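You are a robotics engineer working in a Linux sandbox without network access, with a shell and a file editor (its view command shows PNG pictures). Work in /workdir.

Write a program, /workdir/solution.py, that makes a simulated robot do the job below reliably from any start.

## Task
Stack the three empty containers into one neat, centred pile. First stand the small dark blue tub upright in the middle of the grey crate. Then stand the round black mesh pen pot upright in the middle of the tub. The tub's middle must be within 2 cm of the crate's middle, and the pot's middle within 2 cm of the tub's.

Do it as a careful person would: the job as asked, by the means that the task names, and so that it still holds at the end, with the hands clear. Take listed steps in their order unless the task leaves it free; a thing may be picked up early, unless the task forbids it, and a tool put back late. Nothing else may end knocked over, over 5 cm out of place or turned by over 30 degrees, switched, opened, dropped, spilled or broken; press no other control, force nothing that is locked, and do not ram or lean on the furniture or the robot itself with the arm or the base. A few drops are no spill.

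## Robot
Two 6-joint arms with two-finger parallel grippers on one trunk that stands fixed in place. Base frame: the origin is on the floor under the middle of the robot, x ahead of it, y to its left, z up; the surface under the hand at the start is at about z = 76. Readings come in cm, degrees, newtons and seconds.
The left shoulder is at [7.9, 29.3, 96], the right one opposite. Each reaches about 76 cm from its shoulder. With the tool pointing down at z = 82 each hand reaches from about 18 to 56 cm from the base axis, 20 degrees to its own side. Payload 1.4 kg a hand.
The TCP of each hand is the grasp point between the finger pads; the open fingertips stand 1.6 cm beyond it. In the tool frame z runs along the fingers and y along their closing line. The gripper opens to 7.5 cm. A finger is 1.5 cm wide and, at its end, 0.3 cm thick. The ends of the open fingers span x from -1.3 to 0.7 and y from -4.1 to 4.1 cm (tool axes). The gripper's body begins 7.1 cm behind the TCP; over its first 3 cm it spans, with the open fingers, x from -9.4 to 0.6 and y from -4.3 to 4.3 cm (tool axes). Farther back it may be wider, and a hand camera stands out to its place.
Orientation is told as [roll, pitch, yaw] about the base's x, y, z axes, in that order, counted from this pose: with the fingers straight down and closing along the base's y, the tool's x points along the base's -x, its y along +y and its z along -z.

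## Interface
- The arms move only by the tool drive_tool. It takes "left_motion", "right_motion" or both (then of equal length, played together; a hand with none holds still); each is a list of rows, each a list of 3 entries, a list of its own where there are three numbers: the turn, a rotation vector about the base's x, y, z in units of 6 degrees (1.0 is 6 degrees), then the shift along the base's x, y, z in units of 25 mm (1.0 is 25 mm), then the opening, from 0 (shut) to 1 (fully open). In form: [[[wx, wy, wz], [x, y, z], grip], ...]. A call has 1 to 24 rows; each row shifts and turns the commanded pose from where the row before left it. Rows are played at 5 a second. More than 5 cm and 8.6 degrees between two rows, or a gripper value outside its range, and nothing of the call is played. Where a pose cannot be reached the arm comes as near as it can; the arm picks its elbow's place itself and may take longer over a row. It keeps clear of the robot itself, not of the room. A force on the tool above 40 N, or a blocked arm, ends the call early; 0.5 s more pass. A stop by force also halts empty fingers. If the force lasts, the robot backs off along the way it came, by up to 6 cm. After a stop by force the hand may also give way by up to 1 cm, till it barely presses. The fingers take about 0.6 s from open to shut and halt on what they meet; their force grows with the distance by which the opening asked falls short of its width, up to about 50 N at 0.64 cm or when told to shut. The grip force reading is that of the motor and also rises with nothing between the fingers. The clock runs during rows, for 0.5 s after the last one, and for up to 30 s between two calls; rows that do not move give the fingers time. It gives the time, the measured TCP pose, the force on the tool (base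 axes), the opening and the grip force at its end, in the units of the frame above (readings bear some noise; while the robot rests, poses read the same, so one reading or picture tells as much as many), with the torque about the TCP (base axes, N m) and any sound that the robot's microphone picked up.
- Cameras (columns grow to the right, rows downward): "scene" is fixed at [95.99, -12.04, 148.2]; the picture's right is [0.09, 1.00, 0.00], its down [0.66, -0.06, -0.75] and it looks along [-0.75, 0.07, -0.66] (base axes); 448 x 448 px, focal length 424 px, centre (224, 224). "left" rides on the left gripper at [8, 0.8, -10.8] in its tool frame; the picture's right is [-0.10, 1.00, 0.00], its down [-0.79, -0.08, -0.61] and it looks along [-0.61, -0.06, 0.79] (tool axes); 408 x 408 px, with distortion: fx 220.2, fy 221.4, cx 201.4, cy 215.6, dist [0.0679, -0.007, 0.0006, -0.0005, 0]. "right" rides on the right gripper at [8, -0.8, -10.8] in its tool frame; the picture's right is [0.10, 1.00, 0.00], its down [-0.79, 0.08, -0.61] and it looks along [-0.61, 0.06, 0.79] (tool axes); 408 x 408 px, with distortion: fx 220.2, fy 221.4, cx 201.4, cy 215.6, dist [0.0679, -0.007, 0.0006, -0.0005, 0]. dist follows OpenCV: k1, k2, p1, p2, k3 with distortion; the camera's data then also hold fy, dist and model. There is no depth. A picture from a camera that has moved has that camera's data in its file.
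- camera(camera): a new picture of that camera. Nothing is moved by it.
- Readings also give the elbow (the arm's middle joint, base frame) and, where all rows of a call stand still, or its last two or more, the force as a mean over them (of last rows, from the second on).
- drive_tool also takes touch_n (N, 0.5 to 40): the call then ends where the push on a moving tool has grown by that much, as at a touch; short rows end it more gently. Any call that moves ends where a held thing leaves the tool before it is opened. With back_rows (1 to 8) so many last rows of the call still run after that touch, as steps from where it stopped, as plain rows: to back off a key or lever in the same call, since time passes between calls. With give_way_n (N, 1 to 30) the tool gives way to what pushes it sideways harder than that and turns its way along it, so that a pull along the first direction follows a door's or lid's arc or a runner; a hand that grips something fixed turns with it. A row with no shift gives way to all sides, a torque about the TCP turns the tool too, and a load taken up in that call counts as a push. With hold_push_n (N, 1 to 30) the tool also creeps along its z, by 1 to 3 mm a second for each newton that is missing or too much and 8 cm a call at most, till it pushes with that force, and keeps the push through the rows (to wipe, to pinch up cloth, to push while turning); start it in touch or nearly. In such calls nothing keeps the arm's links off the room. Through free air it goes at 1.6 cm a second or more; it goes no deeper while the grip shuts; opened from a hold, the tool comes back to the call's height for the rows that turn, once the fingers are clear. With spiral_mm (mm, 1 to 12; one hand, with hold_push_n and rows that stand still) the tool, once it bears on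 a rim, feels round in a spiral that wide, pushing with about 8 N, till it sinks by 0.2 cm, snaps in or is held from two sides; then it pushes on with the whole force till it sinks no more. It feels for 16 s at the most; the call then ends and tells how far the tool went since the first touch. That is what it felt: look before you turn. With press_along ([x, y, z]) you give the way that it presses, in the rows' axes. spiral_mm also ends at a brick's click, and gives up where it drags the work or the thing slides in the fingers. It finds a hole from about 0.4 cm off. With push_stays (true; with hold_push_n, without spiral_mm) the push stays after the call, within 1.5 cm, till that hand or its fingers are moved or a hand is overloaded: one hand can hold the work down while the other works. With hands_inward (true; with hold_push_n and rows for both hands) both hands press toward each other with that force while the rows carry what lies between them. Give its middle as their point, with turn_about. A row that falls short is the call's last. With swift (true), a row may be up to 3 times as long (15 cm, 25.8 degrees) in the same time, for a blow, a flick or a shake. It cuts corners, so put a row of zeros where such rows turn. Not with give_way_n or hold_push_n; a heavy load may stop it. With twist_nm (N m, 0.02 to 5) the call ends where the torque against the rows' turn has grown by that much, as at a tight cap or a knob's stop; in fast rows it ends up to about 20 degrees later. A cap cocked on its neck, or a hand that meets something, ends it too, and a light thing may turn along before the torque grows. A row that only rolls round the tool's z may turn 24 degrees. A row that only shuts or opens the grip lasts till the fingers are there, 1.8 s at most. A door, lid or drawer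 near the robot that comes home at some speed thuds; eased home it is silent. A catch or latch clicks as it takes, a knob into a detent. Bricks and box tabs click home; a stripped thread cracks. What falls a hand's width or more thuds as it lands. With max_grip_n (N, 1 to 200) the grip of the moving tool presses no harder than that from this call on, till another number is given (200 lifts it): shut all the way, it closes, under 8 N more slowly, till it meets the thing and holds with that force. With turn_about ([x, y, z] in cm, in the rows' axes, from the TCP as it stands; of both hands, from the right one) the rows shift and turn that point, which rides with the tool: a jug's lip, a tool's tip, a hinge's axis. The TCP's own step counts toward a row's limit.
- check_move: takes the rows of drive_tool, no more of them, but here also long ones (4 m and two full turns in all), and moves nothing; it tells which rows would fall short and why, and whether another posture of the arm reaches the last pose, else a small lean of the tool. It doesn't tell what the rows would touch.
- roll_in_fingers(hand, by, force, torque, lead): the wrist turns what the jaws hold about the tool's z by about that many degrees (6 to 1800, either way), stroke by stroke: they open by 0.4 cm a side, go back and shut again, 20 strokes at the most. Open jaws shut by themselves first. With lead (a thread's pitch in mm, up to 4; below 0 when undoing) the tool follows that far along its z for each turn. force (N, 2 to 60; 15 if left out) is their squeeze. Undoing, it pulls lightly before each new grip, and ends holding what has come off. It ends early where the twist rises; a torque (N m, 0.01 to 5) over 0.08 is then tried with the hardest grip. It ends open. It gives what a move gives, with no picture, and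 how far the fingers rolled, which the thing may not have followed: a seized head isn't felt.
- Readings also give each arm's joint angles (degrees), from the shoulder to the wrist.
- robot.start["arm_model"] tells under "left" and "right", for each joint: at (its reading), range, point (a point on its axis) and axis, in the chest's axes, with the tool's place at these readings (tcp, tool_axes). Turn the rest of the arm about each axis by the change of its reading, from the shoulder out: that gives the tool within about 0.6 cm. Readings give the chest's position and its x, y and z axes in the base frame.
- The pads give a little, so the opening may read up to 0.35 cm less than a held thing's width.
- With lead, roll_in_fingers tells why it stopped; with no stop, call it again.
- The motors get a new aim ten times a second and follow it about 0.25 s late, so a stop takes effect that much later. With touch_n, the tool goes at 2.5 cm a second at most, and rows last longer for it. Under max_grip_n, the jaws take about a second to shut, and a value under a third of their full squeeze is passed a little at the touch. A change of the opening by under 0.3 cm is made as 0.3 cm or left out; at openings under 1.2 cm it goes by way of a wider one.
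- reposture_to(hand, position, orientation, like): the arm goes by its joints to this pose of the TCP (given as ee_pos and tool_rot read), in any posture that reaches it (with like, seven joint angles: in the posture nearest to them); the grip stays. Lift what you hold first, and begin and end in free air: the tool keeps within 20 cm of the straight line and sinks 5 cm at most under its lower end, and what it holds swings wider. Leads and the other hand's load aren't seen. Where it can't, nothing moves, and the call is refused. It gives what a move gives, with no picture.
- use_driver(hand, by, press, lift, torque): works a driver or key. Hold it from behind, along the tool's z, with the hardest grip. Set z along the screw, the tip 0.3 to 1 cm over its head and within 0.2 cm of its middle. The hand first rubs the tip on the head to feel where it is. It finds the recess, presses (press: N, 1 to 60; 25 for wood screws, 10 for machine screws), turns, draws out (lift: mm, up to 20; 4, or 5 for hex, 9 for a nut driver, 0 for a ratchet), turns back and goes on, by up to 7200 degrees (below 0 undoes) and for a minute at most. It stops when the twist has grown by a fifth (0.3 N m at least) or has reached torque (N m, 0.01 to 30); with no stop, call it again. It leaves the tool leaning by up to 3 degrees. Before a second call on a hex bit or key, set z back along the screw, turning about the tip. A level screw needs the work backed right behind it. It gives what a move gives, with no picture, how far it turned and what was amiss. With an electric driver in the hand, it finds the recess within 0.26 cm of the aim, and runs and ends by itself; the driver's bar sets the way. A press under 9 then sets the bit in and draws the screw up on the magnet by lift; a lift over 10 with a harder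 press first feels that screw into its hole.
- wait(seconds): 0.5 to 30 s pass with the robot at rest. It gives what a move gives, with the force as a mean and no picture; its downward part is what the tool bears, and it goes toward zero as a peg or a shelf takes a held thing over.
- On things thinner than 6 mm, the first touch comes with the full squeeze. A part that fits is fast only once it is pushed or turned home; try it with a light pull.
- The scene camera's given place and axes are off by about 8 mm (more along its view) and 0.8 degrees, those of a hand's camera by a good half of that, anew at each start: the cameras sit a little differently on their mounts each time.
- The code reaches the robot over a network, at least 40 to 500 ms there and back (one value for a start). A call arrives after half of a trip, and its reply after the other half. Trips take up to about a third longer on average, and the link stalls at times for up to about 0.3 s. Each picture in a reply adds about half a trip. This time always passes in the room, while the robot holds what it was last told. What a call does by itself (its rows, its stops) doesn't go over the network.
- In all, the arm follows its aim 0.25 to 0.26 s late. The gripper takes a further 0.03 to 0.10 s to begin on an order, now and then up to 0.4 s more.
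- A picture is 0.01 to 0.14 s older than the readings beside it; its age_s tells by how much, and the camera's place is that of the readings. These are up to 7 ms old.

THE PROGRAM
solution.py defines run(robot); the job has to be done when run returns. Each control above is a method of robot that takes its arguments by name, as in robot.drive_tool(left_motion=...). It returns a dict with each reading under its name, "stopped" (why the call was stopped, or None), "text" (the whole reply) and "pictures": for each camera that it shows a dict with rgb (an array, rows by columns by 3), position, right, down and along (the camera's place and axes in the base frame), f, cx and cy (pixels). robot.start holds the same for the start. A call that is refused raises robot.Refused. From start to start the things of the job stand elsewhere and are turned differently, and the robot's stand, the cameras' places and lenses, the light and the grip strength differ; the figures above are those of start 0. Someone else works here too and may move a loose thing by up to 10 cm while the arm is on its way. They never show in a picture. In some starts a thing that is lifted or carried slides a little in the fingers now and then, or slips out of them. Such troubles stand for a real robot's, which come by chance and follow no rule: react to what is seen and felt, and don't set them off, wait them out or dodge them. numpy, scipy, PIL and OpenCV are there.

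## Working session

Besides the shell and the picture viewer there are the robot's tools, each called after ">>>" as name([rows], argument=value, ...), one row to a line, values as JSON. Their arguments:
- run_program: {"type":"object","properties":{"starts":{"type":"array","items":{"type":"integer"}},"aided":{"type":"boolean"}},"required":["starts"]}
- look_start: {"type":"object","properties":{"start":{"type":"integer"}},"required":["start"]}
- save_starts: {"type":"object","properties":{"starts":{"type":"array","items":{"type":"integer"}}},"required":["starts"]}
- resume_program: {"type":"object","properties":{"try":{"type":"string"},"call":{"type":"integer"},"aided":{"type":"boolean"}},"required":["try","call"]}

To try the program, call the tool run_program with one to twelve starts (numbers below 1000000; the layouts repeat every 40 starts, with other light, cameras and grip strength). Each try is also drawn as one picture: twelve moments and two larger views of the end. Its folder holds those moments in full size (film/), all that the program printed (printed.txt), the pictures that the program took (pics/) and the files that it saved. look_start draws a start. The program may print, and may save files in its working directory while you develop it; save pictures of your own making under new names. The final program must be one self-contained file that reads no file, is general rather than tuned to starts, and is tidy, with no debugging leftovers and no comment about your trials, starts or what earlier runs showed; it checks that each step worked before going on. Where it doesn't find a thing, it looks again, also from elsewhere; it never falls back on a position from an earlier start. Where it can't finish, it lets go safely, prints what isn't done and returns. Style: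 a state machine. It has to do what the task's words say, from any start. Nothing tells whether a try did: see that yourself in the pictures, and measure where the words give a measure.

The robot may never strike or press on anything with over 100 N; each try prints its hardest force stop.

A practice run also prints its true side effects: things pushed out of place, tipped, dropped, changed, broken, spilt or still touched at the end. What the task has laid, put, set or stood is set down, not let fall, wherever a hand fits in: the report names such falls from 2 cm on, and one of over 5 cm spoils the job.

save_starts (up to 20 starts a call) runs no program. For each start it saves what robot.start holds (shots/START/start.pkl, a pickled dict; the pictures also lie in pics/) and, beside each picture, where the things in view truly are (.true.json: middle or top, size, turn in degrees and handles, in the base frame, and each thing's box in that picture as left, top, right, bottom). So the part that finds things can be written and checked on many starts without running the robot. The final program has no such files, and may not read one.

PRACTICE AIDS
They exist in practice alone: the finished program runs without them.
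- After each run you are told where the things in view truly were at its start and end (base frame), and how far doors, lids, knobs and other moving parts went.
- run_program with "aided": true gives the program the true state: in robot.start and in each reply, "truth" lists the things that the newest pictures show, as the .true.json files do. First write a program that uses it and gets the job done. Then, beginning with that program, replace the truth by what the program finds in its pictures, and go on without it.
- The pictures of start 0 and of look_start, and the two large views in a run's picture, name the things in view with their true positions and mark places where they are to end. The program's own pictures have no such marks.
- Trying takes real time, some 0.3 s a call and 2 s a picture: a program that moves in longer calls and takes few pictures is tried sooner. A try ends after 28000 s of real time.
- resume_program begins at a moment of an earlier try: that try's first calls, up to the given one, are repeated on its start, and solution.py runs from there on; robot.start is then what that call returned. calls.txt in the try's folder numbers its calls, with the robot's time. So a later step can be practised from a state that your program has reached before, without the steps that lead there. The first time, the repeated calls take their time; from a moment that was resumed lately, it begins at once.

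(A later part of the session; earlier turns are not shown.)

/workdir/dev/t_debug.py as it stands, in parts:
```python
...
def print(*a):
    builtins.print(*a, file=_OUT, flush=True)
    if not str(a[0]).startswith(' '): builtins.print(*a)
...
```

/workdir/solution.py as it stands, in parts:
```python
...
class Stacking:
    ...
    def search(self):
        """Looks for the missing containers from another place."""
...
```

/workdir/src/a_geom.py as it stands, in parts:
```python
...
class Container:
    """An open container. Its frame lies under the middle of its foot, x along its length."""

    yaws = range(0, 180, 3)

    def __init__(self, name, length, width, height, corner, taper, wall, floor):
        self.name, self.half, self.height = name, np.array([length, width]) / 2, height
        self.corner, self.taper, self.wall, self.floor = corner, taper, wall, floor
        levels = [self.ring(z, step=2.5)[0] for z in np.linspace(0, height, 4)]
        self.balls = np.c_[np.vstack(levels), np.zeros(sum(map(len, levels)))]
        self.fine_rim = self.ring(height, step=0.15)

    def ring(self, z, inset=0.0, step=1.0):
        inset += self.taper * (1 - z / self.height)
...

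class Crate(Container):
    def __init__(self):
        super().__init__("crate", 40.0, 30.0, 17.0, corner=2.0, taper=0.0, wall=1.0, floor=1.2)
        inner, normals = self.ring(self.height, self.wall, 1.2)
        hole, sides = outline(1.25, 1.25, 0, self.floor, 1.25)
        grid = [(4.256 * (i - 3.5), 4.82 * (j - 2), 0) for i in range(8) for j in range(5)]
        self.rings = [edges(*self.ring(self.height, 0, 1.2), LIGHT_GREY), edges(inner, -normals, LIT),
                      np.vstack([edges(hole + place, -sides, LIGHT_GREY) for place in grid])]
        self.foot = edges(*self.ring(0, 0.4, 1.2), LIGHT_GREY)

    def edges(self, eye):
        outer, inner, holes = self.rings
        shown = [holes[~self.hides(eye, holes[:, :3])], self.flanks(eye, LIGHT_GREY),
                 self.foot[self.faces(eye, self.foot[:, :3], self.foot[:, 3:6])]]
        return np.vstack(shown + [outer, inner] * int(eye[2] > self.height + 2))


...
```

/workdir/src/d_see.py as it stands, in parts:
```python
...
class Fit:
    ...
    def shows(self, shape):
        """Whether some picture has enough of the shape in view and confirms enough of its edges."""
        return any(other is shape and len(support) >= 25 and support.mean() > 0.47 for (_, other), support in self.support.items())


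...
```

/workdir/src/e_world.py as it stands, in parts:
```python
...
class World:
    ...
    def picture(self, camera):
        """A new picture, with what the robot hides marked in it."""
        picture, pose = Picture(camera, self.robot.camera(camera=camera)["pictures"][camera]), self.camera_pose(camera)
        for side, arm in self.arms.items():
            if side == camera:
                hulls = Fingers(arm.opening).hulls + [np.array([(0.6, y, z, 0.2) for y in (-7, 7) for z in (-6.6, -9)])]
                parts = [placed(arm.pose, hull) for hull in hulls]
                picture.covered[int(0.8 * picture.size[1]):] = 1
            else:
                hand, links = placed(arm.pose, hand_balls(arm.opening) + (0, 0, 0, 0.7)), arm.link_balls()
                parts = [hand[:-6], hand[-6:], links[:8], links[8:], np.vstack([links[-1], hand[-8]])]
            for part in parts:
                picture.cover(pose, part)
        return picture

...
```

View /workdir/pics/m.png

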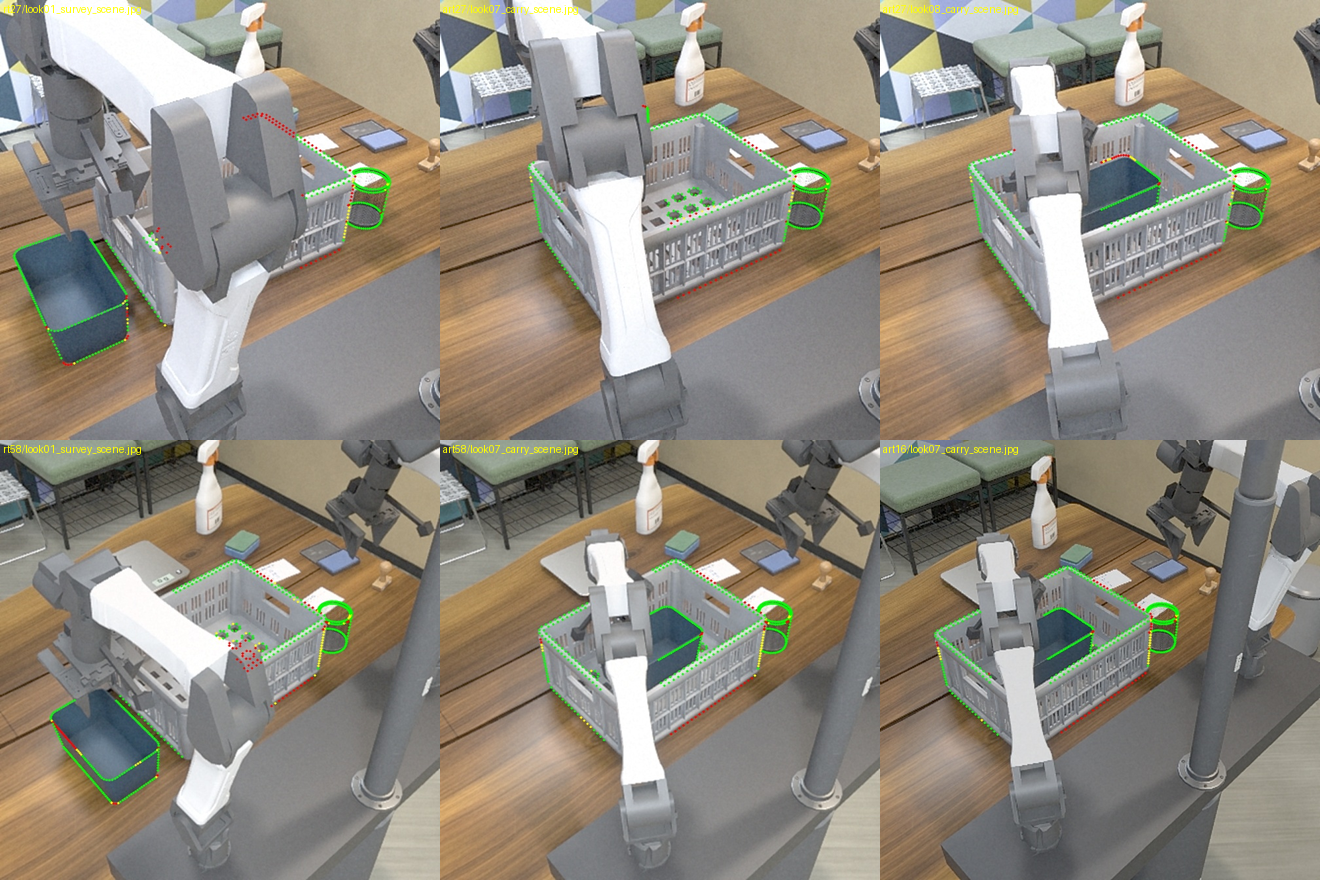

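```bash
cd /workdir; cat > dev/ed.py <<'E'
import os; os.chdir('/workdir')
def sub(p, pairs):
    s=open(p).read()
    for a,b in pairs:
        assert s.count(a)==1,(p,a,s.count(a))
        s=s.replace(a,b)
    open(p,'w').write(s)
E
PYTHONPATH=dev python3 - <<'E'
from ed import sub
sub('src/a_geom.py',[('''    yaws = range(0, 180, 3)
''','''    yaws = range(0, 180, 3)
    least_support = 0.47  # the share of its edges that a picture must confirm
'''),('''class Crate(Container):
''','''class Crate(Container):
    least_support = 0.38

''')])
sub('src/d_see.py',[('''        return any(other is shape and len(support) >= 25 and support.mean() > 0.47 for (_, other), support in self.support.items())
''','''        return any(other is shape and len(support) >= 25 and support.mean() > shape.least_support
                   for (_, other), support in self.support.items())
''')])
sub('src/e_world.py',[('''                parts = [hand[:-6], hand[-6:], links[:8], links[8:], np.vstack([links[-1], hand[-8]])]
''','''                elbow, wrist = links[7:9] + (0, 0, 0, 2), np.vstack([links[-1], hand[-8]])
                parts = [hand[:-6], hand[-6:], links[:8], elbow, links[8:], wrist]
''')])
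E
cat src/*.py dev/t_debug.py > solution.py; python3 -c "import solution"
cat > dev/st.py <<'E'
import sys,glob,re
for f in sorted(glob.glob(f'/workdir/runs/{sys.argv[1]}_*/dbg.txt')):
    T=open(f).read().split('\n'); out=[]; hold=None
    for l in T:
        m=re.match(r'\s+plan (\w)\w+ (\w+)->(\w+) merit (\S+) margin (\S+) grip(\[.*?\])',l)
        if m: out.append(f'{m[1]}:{m[2][0]}>{m[3][0]} {float(m[5]):.1f}')
        m=re.search(r'hold\[(.*)\]',l)
        if m: hold=[float(x) for x in m[1].split(',')]
        if '== set_down' in l and hold and (max(abs(hold[0]),abs(hold[2]))>.9 or abs(hold[4])>5): out.append(f'slid({hold[0]},{hold[2]},{hold[4]})')
        if re.match(r'[a-z_]+: ',l) or l.startswith(('Not','Trace')): out.append('!'+l[:75])
        m=re.search(r"miss\[('.*?)\]",l)
        if m: out.append('MISS'+m[1])
    mg=min(float(x) for x in re.findall(r'path n\d+ margin (\S+)','\n'.join(T[4:])))
    print(f.split('/')[-2][9:],f'm{mg:.1f}',' | '.join(out))
E
```

```text
(no output)
```

>>> run_program(starts=[102,108,110,30,112,113,114,115,116,117,118,119], aided=true)

```text
start 102: the program ran to its end; ended at 220 s after 125 calls; force stops 0; side effects: none; picture: runs/011_start102/film.png
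truly, at the start (base frame, cm): small plastic tub middle [54.0, 29.0, 80.5], turned 0.0 degrees; crate top [57.0, -2.0, 77.2], turned -90.0 degrees; pen pot middle [48.0, -32.0, 80.9], turned -90.0 degrees; small plastic tub top [54.0, 29.0, 76.3], turned 0.0 degrees; hand-out crate middle [57.0, -2.0, 84.5], turned -90.0 degrees; wet wipe pack middle [43.4, 78.8, 78.5], turned -40.0 degrees; travel wipe sachet middle [45.3, 83.8, 81.5], turned -78.0 degrees
truly, at the end (base frame, cm): small plastic tub middle [56.9, -2.0, 81.7], turned -90.0 degrees; pen pot middle [57.5, -1.7, 82.4], turned -106.0 degrees
truly, parts that move: kitchen scale tare button slides from 0 (shut) to 2 (open) mm: -0 at the start, -0 to -0 on the way, -0 at the end
Done: the tub is 0.1 cm off the crate's middle, the pot 0.3 cm off the tub's.

start 108: the program ran to its end; ended at 162 s after 78 calls; force stops 0; side effects: none; picture: runs/011_start108/film.png
truly, at the start (base frame, cm): small plastic tub middle [39.0, 34.0, 80.5], turned 0.0 degrees; crate top [42.0, 3.0, 77.2], turned -90.0 degrees; pen pot middle [33.0, -27.0, 80.9], turned -90.0 degrees; small plastic tub top [39.0, 34.0, 76.3], turned 0.0 degrees; hand-out crate middle [42.0, 3.0, 84.5], turned -90.0 degrees; wet wipe pack middle [28.4, 83.8, 78.5], turned -40.0 degrees; packing card middle [45.0, -36.0, 76.0], turned -86.0 degrees; wet wipe pack middle [45.2, 85.9, 83.6], turned -7.0 degrees
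truly, at the end (base frame, cm): small plastic tub middle [41.5, 3.0, 81.7], turned -90.0 degrees; crate top [42.0, 3.0, 77.2], turned -90.0 degrees; pen pot middle [41.7, 3.4, 82.4], turned -89.0 degrees; small plastic tub top [41.5, 3.0, 77.5], turned -90.0 degrees; packing card middle [45.0, -36.0, 76.0], turned -86.0 degrees; rubber stamp middle [39.0, -55.0, 79.9], turned -80.0 degrees; hand-out crate middle [42.0, 3.0, 84.5], turned -90.0 degrees
truly, parts that move: kitchen scale tare button slides from 0 (shut) to 2 (open) mm: -0 at the start, -0 to -0 on the way, -0 at the end
Done: the tub is 0.5 cm off the crate's middle, the pot 0.3 cm off the tub's.

start 110: the program ran to its end; ended at 165 s after 88 calls; force stops 0; side effects: none; picture: runs/011_start110/film.png
truly, at the start (base frame, cm): small plastic tub middle [39.0, 24.0, 80.5], turned 0.0 degrees; crate top [42.0, -7.0, 77.2], turned -90.0 degrees; pen pot middle [33.0, -37.0, 80.9], turned -90.0 degrees; small plastic tub top [39.0, 24.0, 76.3], turned 0.0 degrees; hand-out crate middle [42.0, -7.0, 84.5], turned -90.0 degrees; wet wipe pack middle [28.4, 73.8, 78.5], turned -40.0 degrees; packing card middle [45.0, -46.0, 76.0], turned -86.0 degrees; travel wipe sachet middle [30.3, 78.8, 81.5], turned -78.0 degrees; wet wipe pack middle [45.2, 75.9, 83.6], turned -7.0 degrees; wet wipe pack middle [36.4, 80.9, 78.5], turned -37.0 degrees; wet wipe pack middle [55.8, 71.2, 78.5], turned -4.0 degrees; filled-in packing slip middle [62.5, -47.0, 76.2], its own corners [[59.5, -40.3, 76.0], [57.9, -52.8, 76.0], [65.5, -53.8, 76.0], [67.0, -41.2, 76.0]], 100% lying open
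truly, at the end (base frame, cm): small plastic tub middle [41.7, -7.2, 81.7], turned -89.0 degrees; crate top [42.0, -7.0, 77.2], turned -90.0 degrees; pen pot middle [41.7, -7.4, 82.4], turned -97.0 degrees; small plastic tub top [41.7, -7.2, 77.5], turned -89.0 degrees; packing card middle [45.0, -46.0, 76.0], turned -86.0 degrees; hand-out crate middle [42.0, -7.0, 84.5], turned -90.0 degrees; rubber stamp middle [39.0, -65.0, 79.9], turned -80.0 degrees
truly, parts that move: kitchen scale tare button slides from 0 (shut) to 2 (open) mm: -0 at the start, -0 to -0 on the way, -0 at the end
Done: the tub is 0.2 cm off the crate's middle, the pot 0.3 cm off the tub's.

start 30: the program ran to its end; ended at 228 s after 106 calls; force stops 0; side effects: pens tipped; picture: runs/011_start30/film.png
truly, at the start (base frame, cm): small plastic tub middle [39.0, 24.0, 80.5], turned 0.0 degrees; crate top [42.0, -7.0, 77.2], turned -90.0 degrees; pen pot middle [33.0, -37.0, 80.9], turned -90.0 degrees; small plastic tub top [39.0, 24.0, 76.3], turned 0.0 degrees; hand-out crate middle [42.0, -7.0, 84.5], turned -90.0 degrees; packing card middle [45.0, -46.0, 76.0], turned -86.0 degrees
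truly, at the end (base frame, cm): small plastic tub middle [41.8, -7.3, 81.7], turned -90.0 degrees; crate top [42.0, -7.0, 77.2], turned -90.0 degrees; pen pot middle [45.4, -47.5, 80.0], turned -136.0 degrees; small plastic tub top [41.8, -7.3, 77.5], turned -90.0 degrees; packing card middle [45.5, -46.6, 76.0], turned -86.0 degrees; hand-out crate middle [42.0, -7.0, 84.5], turned -90.0 degrees; rubber stamp middle [39.0, -65.0, 79.9], turned -80.0 degrees
truly, parts that move: kitchen scale tare button slides from 0 (shut) to 2 (open) mm: -0 at the start, -0 to -0 on the way, -0 at the end
carry: the right arm stopped: stopped in row 7 (right hand): the held thing left the tool; the commanded pose is now the measured one
Not done: the pot is not seen standing in the middle of the tub.

start 112: the program ran to its end; ended at 179 s after 88 calls; force stops 0; side effects: none; picture: runs/011_start112/film.png
truly, at the start (base frame, cm): small plastic tub middle [44.0, 24.0, 80.5], turned 0.0 degrees; crate top [47.0, -7.0, 77.2], turned -90.0 degrees; pen pot middle [38.0, -37.0, 80.9], turned -90.0 degrees; small plastic tub top [44.0, 24.0, 76.3], turned 0.0 degrees; hand-out crate middle [47.0, -7.0, 84.5], turned -90.0 degrees; wet wipe pack middle [33.4, 73.8, 78.5], turned -40.0 degrees; travel wipe sachet middle [35.3, 78.8, 81.5], turned -78.0 degrees; wet wipe pack middle [50.2, 75.9, 83.6], turned -7.0 degrees; wet wipe pack middle [41.4, 80.9, 78.5], turned -37.0 degrees; wet wipe pack middle [60.8, 71.2, 78.5], turned -4.0 degrees; packing card middle [50.0, -46.0, 76.0], turned -86.0 degrees; wet wipe pack middle [59.2, 81.5, 87.6], turned -88.0 degrees
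truly, at the end (base frame, cm): small plastic tub middle [46.8, -7.1, 81.7], turned -91.0 degrees; pen pot middle [47.3, -6.8, 82.4], turned -96.0 degrees; hand-out crate middle [47.0, -7.0, 84.5], turned -90.0 degrees; packing card middle [50.0, -46.0, 76.0], turned -86.0 degrees
truly, parts that move: kitchen scale tare button slides from 0 (shut) to 2 (open) mm: -0 at the start, -0 to -0 on the way, -0 at the end
Done: the tub is 0.3 cm off the crate's middle, the pot 0.3 cm off the tub's.

start 113: the program ran to its end; ended at 192 s after 110 calls; force stops 0; side effects: none; picture: runs/011_start113/film.png
truly, at the start (base frame, cm): small plastic tub middle [49.0, 24.0, 80.5], turned 0.0 degrees; crate top [52.0, -7.0, 77.2], turned -90.0 degrees; pen pot middle [43.0, -37.0, 80.9], turned -90.0 degrees; small plastic tub top [49.0, 24.0, 76.3], turned 0.0 degrees; hand-out crate middle [52.0, -7.0, 84.5], turned -90.0 degrees; wet wipe pack middle [38.4, 73.8, 78.5], turned -40.0 degrees; travel wipe sachet middle [40.3, 78.8, 81.5], turned -78.0 degrees; packing card middle [55.0, -46.0, 76.0], turned -86.0 degrees; wet wipe pack middle [55.2, 75.9, 83.6], turned -7.0 degrees; wet wipe pack middle [46.4, 80.9, 78.5], turned -37.0 degrees
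truly, at the end (base frame, cm): small plastic tub middle [51.9, -7.2, 81.7], turned -91.0 degrees; pen pot middle [52.2, -7.0, 82.4], turned -94.0 degrees; hand-out crate middle [52.0, -7.0, 84.5], turned -90.0 degrees; packing card middle [55.0, -46.0, 76.0], turned -86.0 degrees
truly, parts that move: kitchen scale tare button slides from 0 (shut) to 2 (open) mm: -0 at the start, -0 to -0 on the way, -0 at the end
Done: the tub is 0.2 cm off the crate's middle, the pot 0.1 cm off the tub's.

start 114: the program ran to its end; ended at 324 s after 134 calls; force stops 0; side effects: pens tipped; pens was dropped, not set down; pen pot was let fall 11 cm into its place; picture: runs/011_start114/film.png
truly, at the start (base frame, cm): small plastic tub middle [44.0, 34.0, 80.5], turned 0.0 degrees; crate top [47.0, 3.0, 77.2], turned -90.0 degrees; pen pot middle [38.0, -27.0, 80.9], turned -90.0 degrees; small plastic tub top [44.0, 34.0, 76.3], turned 0.0 degrees; hand-out crate middle [47.0, 3.0, 84.5], turned -90.0 degrees; packing card middle [50.0, -36.0, 76.0], turned -86.0 degrees
truly, at the end (base frame, cm): small plastic tub middle [47.4, 2.5, 81.7], turned -91.0 degrees; crate top [47.0, 3.0, 77.2], turned -90.0 degrees; pen pot middle [54.0, -28.1, 80.0], turned -108.0 degrees; small plastic tub top [47.4, 2.5, 77.5], turned -91.0 degrees; packing card middle [50.0, -36.0, 76.0], turned -86.0 degrees; rubber stamp middle [44.0, -55.0, 79.9], turned -80.0 degrees; hand-out crate middle [47.0, 3.0, 84.5], turned -90.0 degrees
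carry: the right arm stopped: stopped in row 8 (right hand): the held thing left the tool; the commanded pose is now the measured one
Not done: the pot is not seen standing in the middle of the tub.

start 115: the program ran to its end; ended at 1250 s after 663 calls; force stops 0; side effects: crate was pushed out of place; card was pushed out of place; picture: runs/011_start115/film.png
truly, at the start (base frame, cm): small plastic tub middle [39.0, 24.0, 80.5], turned 0.0 degrees; crate top [42.0, -7.0, 77.2], turned -90.0 degrees; pen pot middle [33.0, -37.0, 80.9], turned -90.0 degrees; small plastic tub top [39.0, 24.0, 76.3], turned 0.0 degrees; hand-out crate middle [42.0, -7.0, 84.5], turned -90.0 degrees; packing card middle [45.0, -46.0, 76.0], turned -86.0 degrees
truly, at the end (base frame, cm): small plastic tub middle [42.2, -35.0, 81.7], turned 88.0 degrees; crate top [42.7, -35.2, 77.2], turned -92.0 degrees; pen pot middle [32.1, -58.6, 80.9], turned -107.0 degrees; small plastic tub top [42.2, -35.0, 77.5], turned 88.0 degrees; hand-out crate middle [42.7, -35.2, 84.5], turned -92.0 degrees
truly, parts that move: kitchen scale tare button slides from 0 (shut) to 2 (open) mm: -0 at the start, -0 to -0 on the way, -0 at the end
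approach: the hand does not come to rest over the tub
align: the crate is not where it was
carry: no clear way for the left arm
carry: no clear way for the left arm
carry: the left arm stopped: stopped in row 13 (left hand): the arm was blocked; the commanded pose is now the measured one
decide: no grip is within reach for the next move
decide: no grip is within reach for the next move
approach: no clear way for the right arm
decide: no grip is within reach for the next move
decide: no grip is within reach for the next move
decide: no grip is within reach for the next move
grasp: the fingers missed the pot
grasp: the fingers missed the pot
decide: no grip is within reach for the next move
grasp: the fingers missed the pot
grasp: the fingers missed the pot
Not done: the pot is not seen standing in the middle of the tub.

start 116: the program ran to its end; ended at 77 s after 37 calls; force stops 0; side effects: none; picture: runs/011_start116/film.png
truly, at the start (base frame, cm): small plastic tub middle [44.0, 29.0, 80.5], turned 0.0 degrees; crate top [47.0, -2.0, 77.2], turned -90.0 degrees; pen pot middle [38.0, -32.0, 80.9], turned -90.0 degrees; small plastic tub top [44.0, 29.0, 76.3], turned 0.0 degrees; hand-out crate middle [47.0, -2.0, 84.5], turned -90.0 degrees; wet wipe pack middle [33.4, 78.8, 78.5], turned -40.0 degrees; travel wipe sachet middle [35.3, 83.8, 81.5], turned -78.0 degrees; wet wipe pack middle [50.2, 80.9, 83.6], turned -7.0 degrees
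truly, at the end (base frame, cm): small plastic tub middle [46.9, -1.9, 81.7], turned 0.0 degrees; crate top [47.0, -2.0, 77.2], turned -90.0 degrees; pen pot middle [38.0, -32.0, 80.9], turned -90.0 degrees; small plastic tub top [46.9, -1.9, 77.5], turned 0.0 degrees; hand-out crate middle [47.0, -2.0, 84.5], turned -90.0 degrees; packing card middle [50.0, -41.0, 76.0], turned -86.0 degrees; rubber stamp middle [44.0, -60.0, 79.9], turned -80.0 degrees
inspect: no clear way for the left arm
recover: no clear way for the left arm
recover: no clear way for the left arm
recover: no clear way for the left arm
recover: no clear way for the left arm
recover: no clear way for the left arm
recover: no clear way for the left arm
recover: no clear way for the left arm
recover: no clear way for the left arm
recover: no clear way for the left arm
recover: no clear way for the left arm
recover: no clear way for the left arm
recover: no clear way for the left arm
recover: no clear way for the left arm
recover: no clear way for the left arm
recover: no clear way for the left arm
Not done: the pot is not seen standing in the middle of the tub.

start 117: the program ran to its end; ended at 170 s after 80 calls; force stops 0; side effects: none; picture: runs/011_start117/film.png
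truly, at the start (base frame, cm): small plastic tub middle [39.0, 39.0, 80.5], turned 0.0 degrees; crate top [42.0, 8.0, 77.2], turned -90.0 degrees; pen pot middle [33.0, -22.0, 80.9], turned -90.0 degrees; small plastic tub top [39.0, 39.0, 76.3], turned 0.0 degrees; packing card middle [45.0, -31.0, 76.0], turned -86.0 degrees; rubber stamp middle [39.0, -50.0, 79.9], turned -80.0 degrees; ink pad middle [57.0, -49.0, 76.8], turned -95.0 degrees; filled-in packing slip middle [62.5, -32.0, 76.2], its own corners [[59.5, -25.2, 76.0], [58.0, -37.8, 76.0], [65.5, -38.8, 76.0], [67.0, -26.2, 76.0]], 100% lying open; wet wipe pack middle [28.4, 88.8, 78.5], turned -40.0 degrees; hand-out crate middle [42.0, 8.0, 84.5], turned -90.0 degrees
truly, at the end (base frame, cm): small plastic tub middle [41.8, 7.7, 81.7], turned -91.0 degrees; crate top [42.0, 8.0, 77.2], turned -90.0 degrees; pen pot middle [41.8, 7.7, 82.4], turned -138.0 degrees; small plastic tub top [41.8, 7.7, 77.5], turned -91.0 degrees; hand-out crate middle [42.0, 8.0, 84.5], turned -90.0 degrees; packing card middle [45.0, -31.0, 76.0], turned -86.0 degrees; rubber stamp middle [39.0, -50.0, 79.9], turned -80.0 degrees; ink pad middle [57.0, -49.0, 76.8], turned -95.0 degrees
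truly, parts that move: kitchen scale tare button slides from 0 (shut) to 2 (open) mm: -0 at the start, -0 to -0 on the way, -0 at the end
Done: the tub is 0.3 cm off the crate's middle, the pot 0.2 cm off the tub's.

start 118: the program ran to its end; ended at 176 s after 85 calls; force stops 0; side effects: none; picture: runs/011_start118/film.png
truly, at the start (base frame, cm): small plastic tub middle [44.0, 39.0, 80.5], turned 0.0 degrees; crate top [47.0, 8.0, 77.2], turned -90.0 degrees; pen pot middle [38.0, -22.0, 80.9], turned -90.0 degrees; small plastic tub top [44.0, 39.0, 76.3], turned 0.0 degrees; hand-out crate middle [47.0, 8.0, 84.5], turned -90.0 degrees; wet wipe pack middle [33.4, 88.8, 78.5], turned -40.0 degrees; packing card middle [50.0, -31.0, 76.0], turned -86.0 degrees
truly, at the end (base frame, cm): small plastic tub middle [47.3, 7.7, 81.7], turned -91.0 degrees; pen pot middle [47.4, 7.7, 82.4], turned -95.0 degrees; small plastic tub top [47.3, 7.7, 77.5], turned -91.0 degrees; rubber stamp middle [44.0, -50.0, 79.9], turned -80.0 degrees; packing card middle [50.0, -31.0, 76.0], turned -86.0 degrees; hand-out crate middle [47.0, 8.0, 84.5], turned -90.0 degrees
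truly, parts that move: kitchen scale tare button slides from 0 (shut) to 2 (open) mm: -0 at the start, -0 to -0 on the way, -0 at the end
Done: the tub is 0.5 cm off the crate's middle, the pot 0.1 cm off the tub's.

start 119: the program ran to its end; ended at 190 s after 100 calls; force stops 0; side effects: none; picture: runs/011_start119/film.png
truly, at the start (base frame, cm): small plastic tub middle [44.0, 34.0, 80.5], turned 0.0 degrees; crate top [47.0, 3.0, 77.2], turned -90.0 degrees; pen pot middle [38.0, -27.0, 80.9], turned -90.0 degrees; small plastic tub top [44.0, 34.0, 76.3], turned 0.0 degrees; hand-out crate middle [47.0, 3.0, 84.5], turned -90.0 degrees
truly, at the end (base frame, cm): small plastic tub middle [47.4, 3.0, 81.7], turned -87.0 degrees; pen pot middle [47.8, 3.3, 82.4], turned 104.0 degrees; packing card middle [50.0, -36.0, 76.0], turned -86.0 degrees; rubber stamp middle [44.0, -55.0, 79.9], turned -80.0 degrees; hand-out crate middle [47.0, 3.0, 84.5], turned -90.0 degrees
truly, parts that move: kitchen scale tare button slides from 0 (shut) to 2 (open) mm: -0 at the start, -0 to -0 on the way, -0 at the end
carry: the right arm stopped: stopped in row 24 (right hand): the held thing left the tool; the commanded pose is now the measured one
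Done: the tub is 0.4 cm off the crate's middle, the pot 0.3 cm off the tub's.
```

```bash
cd /workdir; python3 dev/st.py 011 | cut -c1-420; for s in 30 114 119; do echo "#### $s"; grep -B14 -A4 'carry: the right' runs/011_start$s/dbg.txt | cut -c1-270 | sed -E 's/ c\[[^p]*p\[/ p[/'; done
```

```text
102 m-0.9 l:t>N 3.0 | l:t>c 2.4 | r:p>t 2.1 | slid(-0.2,0.2,-8.4)
108 m0.4 l:t>c 2.5 | r:p>t 0.4
110 m0.2 l:t>c 2.5 | r:p>t 3.0
112 m0.7 l:t>N 3.0 | l:t>c 2.4 | l:t>c 2.1 | r:p>t 3.0
113 m-0.2 l:t>N 3.0 | l:t>c 2.5 | r:p>t 2.4
114 m-3.7 l:t>c 3.0 | l:t>c 2.7 | l:t>c 2.7 | r:p>t 1.5 | !carry: the right arm stopped: stopped in row 8 (right hand): the held thing | MISS'p' | MISS'p' | MISS'p' | MISS'p' | MISS'p' | MISS'p' | r:p>t 1.6 | MISS'p' | MISS'p' | MISS'p' | MISS'p' | MISS'p' | MISS'p' | MISS'p' | MISS'p' | MISS'p' | !Not done: the pot is not seen standing in the middle of the tub.
115 m-10.1 l:t>c 2.7 | !approach: the hand does not come to rest over the tub | l:t>c 3.0 | !align: the crate is not where it was | !carry: no clear way for the left arm | !carry: no clear way for the left arm | !carry: the left arm stopped: stopped in row 13 (left hand): the arm was blo | slid(-0.4,1.3,-15.7) | l:t>N 3.0 | !decide: no grip is within reach for the next move | l:t>N 3.0 | l:t>N 3.0 | !decide: no grip 
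116 m0.1 l:t>c 2.2 | !inspect: no clear way for the left arm | !recover: no clear way for the left arm | !recover: no clear way for the left arm | !recover: no clear way for the left arm | !recover: no clear way for the left arm | !recover: no clear way for the left arm | !recover: no clear way for the left arm | !recover: no clear way for the left arm | !recover: no clear way for the left arm | !recover: no clear wa
117 m0.4 l:t>c 2.7 | l:p>t 1.9
118 m-0.7 l:t>c 2.6 | l:t>c 2.7 | r:p>t 2.2
119 m0.2 l:t>c 2.4 | slid(1.1,-0.0,-5.4) | r:p>t 1.7 | !carry: the right arm stopped: stopped in row 24 (right hand): the held thin | r:p>t 2.0
30 m-3.0 l:t>c 2.2 | r:p>t 3.0 | !carry: the right arm stopped: stopped in row 7 (right hand): the held thing | MISS'p' | MISS'p' | r:p>t 3.0 | MISS'p' | MISS'p' | MISS'p' | MISS'p' | MISS'p' | MISS'p' | MISS'p' | MISS'p' | MISS'p' | !Not done: the pot is not seen standing in the middle of the tub.
#### 30
    #42 r n9 [35.6, -39.9, 91.9] [2.2, -19.3, 27.3] F[-1.9, 1.4, 0.8] w3.6 t103.5 
  look10 ['p'] miss[] p[33.6, -36.9, 80.9]e[0.6, 0.1, 0.0] h[0.4, 0.2, -0.3][1.2, 1.4, -3.1] sc0.78/324 st0.84/145 sp0.82/78 rc0.42/56 rt0.89/18 rp0.62/198 2.1s 
    #45 r n3 [35.1, -40.4, 89.4] [2.6, -21.1, 26.7] F[1.2, -0.1, 1.1] w3.6 t107.4 
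  look11 ['p'] miss[] p[33.5, -37.1, 80.9]e[0.5, -0.1, 0.0] h[0.5, 0.1, -0.2][1.9, 3.1, -3.7] sc0.78/324 st0.84/145 sp0.76/65 rc0.45/43 rp0.61/187 1.4s 
 == grasp t107.4 cpu54
    #48 r n5 [34.9, -40.5, 85.4] [3.3, -23.2, 26.0] F[2.3, -0.7, 0.6] w3.6 t111.5 
  look12 ['p'] miss[] p[33.6, -37.0, 80.9]e[0.6, -0.0, 0.0] h[0.4, 0.0, -0.1][1.9, 2.7, -4.0] sc0.78/323 st0.84/145 sp0.89/25 rc0.51/29 rp0.61/172 1.7s 
    #51 r n3 [34.9, -40.5, 85.4] [3.3, -23.1, 26.0] F[-0.6, 0.3, 1.4] w0.49 t115.2 
 == lift t115.2 cpu55
    #52 r n4 [34.6, -40.4, 87.9] [4.5, -22.2, 25.6] F[0.4, 1.0, -3.7] w0.49 t116.7 
  look13 [] miss[] p[33.4, -36.7, 83.5]e[0.6, 0.0, -0.1]tilt2/4 h[0.5, 0.1, -0.3][1.8, 3.2, -3.9] sc0.78/324 st0.84/145 sp0.81/88 rc0.46/19 rp0.63/150 1.4s hold[-0.3, 0.1, 0.2, -0.8, -0.1, 0.4]
 == carry t116.7 cpu57
   path n37 margin 0.95 to [44.1, -10.6, 89.7, -1.0, -19.9, 30.6] 0.7s
    #55 r n24 [36.3, -38.9, 98.1] [2.4, -22.1, 26.4] F[0.0, -1.0, -0.2] w0.0 t121.7 stopped in row 7 (right hand): the held thing left the tool; the commanded pose is now the measured one
carry: the right arm stopped: stopped in row 7 (right hand): the held thing left the tool; the commanded pose is now the measured one
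 == recover t121.7 cpu57
    #56 r n3 [36.3, -38.9, 98.1] [2.4, -22.1, 26.4] F[-1.1, -0.7, -0.2] w2.2 t123.2 
   path n8 margin 3.26 to [28.1, -34.1, 106.0, 0.0, -18.0, -10.4] 0.0s
    #57 r n8 [27.6, -34.1, 106.1] [3.5, -20.9, -14.3] F[0.8, -2.3, -0.6] w2.2 t125.5 
#### 114
  look12 ['p'] miss[] p[38.9, -27.0, 80.9]e[0.9, -0.0, 0.0] h[0.8, -0.0, 0.1][1.3, -0.4, -1.0] sc0.82/385 st0.79/186 sp0.70/143 rc0.42/155 rp0.68/175 2.5s 
    #56 r n2 [41.9, -26.8, 89.3] [2.1, -39.6, 88.9] F[-2.6, 0.9, 0.2] w3.6 t139.0 
  look13 ['p'] miss[] p[38.9, -26.9, 80.9]e[0.9, 0.1, 0.0] h[0.9, 0.1, 0.1][1.2, 0.0, -1.1] sc0.82/385 st0.80/186 sp0.65/114 rc0.51/51 rp0.72/177 1.7s 
 == grasp t139.0 cpu59
    #59 r n5 [42.2, -27.2, 85.4] [1.8, -40.0, 88.8] F[0.4, 0.3, 2.1] w3.6 t144.6 
  look14 ['p'] miss[] p[38.9, -26.9, 80.9]e[0.9, 0.1, 0.0] h[0.8, 0.1, 0.1][1.1, 0.1, -1.1] sc0.82/385 st0.79/186 sp0.69/88 rc0.48/45 rp0.74/172 2.2s 
    #62 r n1 [41.8, -27.1, 84.8] [2.1, -40.0, 88.6] F[0.8, -0.1, 1.2] w3.6 t149.1 
    #63 r n3 [41.9, -27.1, 84.8] [1.9, -40.0, 88.7] F[1.7, -0.3, 2.8] w0.56 t151.0 
 == lift t151.0 cpu61
    #64 r n4 [41.5, -27.0, 87.3] [3.4, -40.1, 87.9] F[0.6, 0.7, -3.2] w0.56 t152.8 
  look15 [] miss[] p[38.5, -26.9, 83.5]e[0.7, -0.0, 0.1]tilt2/1 h[0.9, -0.1, 0.1][0.6, 1.3, -0.8] sc0.82/385 st0.79/186 sp0.73/107 rc0.57/47 rp0.67/148 1.8s hold[-0.3, -0.1, 0.0, -0.2, 0.2, 0.1]
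 == carry t152.8 cpu63
   path n36 margin 0.91 to [51.8, 2.1, 89.4, -0.3, -40.2, 89.8] 0.5s
    #67 r n24 [42.8, -25.4, 100.3] [-0.8, -38.7, 80.9] F[-0.5, -0.5, -0.3] w0.0 t159.2 stopped in row 8 (right hand): the held thing left the tool; the commanded pose is now the measured one
carry: the right arm stopped: stopped in row 8 (right hand): the held thing left the tool; the commanded pose is now the measured one
 == recover t159.2 cpu63
    #68 r n3 [42.8, -25.4, 100.3] [-0.8, -38.7, 80.9] F[0.7, -0.5, -0.3] w2.2 t160.9 
   path n10 margin 4.63 to [33.1, -26.1, 106.0, 0.0, -18.0, 8.3] 0.0s
    #69 r n20 [32.5, -25.9, 105.4] [1.4, -18.9, 7.5] F[-0.2, -1.0, -2.9] w2.2 t165.8 
#### 119
    #45 r n11 [41.1, -30.0, 91.6] [-0.5, -44.5, 44.7] F[-2.7, 1.7, 1.2] w3.61 t98.0 
  look10 ['p'] miss[] p[38.5, -27.2, 80.9]e[0.5, -0.2, 0.0] h[0.3, -0.1, 0.1][0.6, 0.6, -0.5] sc0.76/348 st0.79/137 sp0.82/172 rc0.55/73 rp0.67/165 1.7s 
    #48 r n3 [41.0, -29.8, 89.3] [1.0, -45.3, 44.4] F[-0.3, 0.1, 1.5] w3.61 t101.2 
  look11 ['p'] miss[] p[38.5, -27.2, 80.9]e[0.5, -0.2, 0.0] h[0.3, -0.2, 0.0][0.5, 0.4, -0.4] sc0.76/348 st0.79/137 sp0.83/150 rc0.46/78 rp0.62/175 1.5s 
 == grasp t101.2 cpu52
    #51 r n5 [41.0, -29.8, 85.1] [0.7, -45.6, 44.6] F[3.5, -0.4, 1.3] w3.61 t105.2 
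  look12 ['p'] miss[] p[38.4, -27.3, 80.9]e[0.4, -0.3, 0.0] h[0.4, -0.1, -0.1][0.3, 0.7, -0.2] sc0.76/348 st0.80/137 sp0.84/118 rc0.44/72 rp0.57/172 2.0s 
    #54 r n3 [40.9, -29.8, 85.0] [0.7, -45.5, 44.6] F[-0.2, 0.7, 1.2] w0.57 t108.7 
 == lift t108.7 cpu54
    #55 r n4 [40.3, -29.7, 87.4] [2.9, -44.5, 43.1] F[3.4, 0.0, -2.4] w0.57 t110.1 
  look13 [] miss[] p[38.0, -27.2, 83.3]e[0.4, -0.2, -0.0]tilt2/2 h[0.4, -0.1, -0.1][0.5, 0.7, -0.4] sc0.76/348 st0.79/137 sp0.84/137 rc0.48/83 rp0.59/151 1.8s hold[-0.1, -0.2, -0.0, 0.6, 0.4, -0.6]
 == carry t110.1 cpu56
   path n37 margin 0.78 to [50.1, 0.0, 89.5, 1.2, -45.4, 44.1] 0.6s
    #58 r n24 [46.8, -13.5, 108.2] [5.6, -43.9, 46.4] F[1.5, 0.0, 1.4] w0.0 t118.0 stopped in row 24 (right hand): the held thing left the tool; the commanded pose is now the measured one
carry: the right arm stopped: stopped in row 24 (right hand): the held thing left the tool; the commanded pose is now the measured one
 == recover t118.0 cpu57
    #59 r n3 [46.8, -13.5, 108.2] [5.6, -44.0, 46.4] F[1.1, -0.4, -0.2] w2.2 t119.4 
   path n7 margin 4.15 to [37.4, -14.3, 106.0, 0.0, -18.0, 26.5] 0.0s
    #60 r n7 [37.2, -14.3, 105.8] [0.7, -18.5, 26.3] F[-2.1, -3.1, -3.7] w2.2 t121.3 
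```

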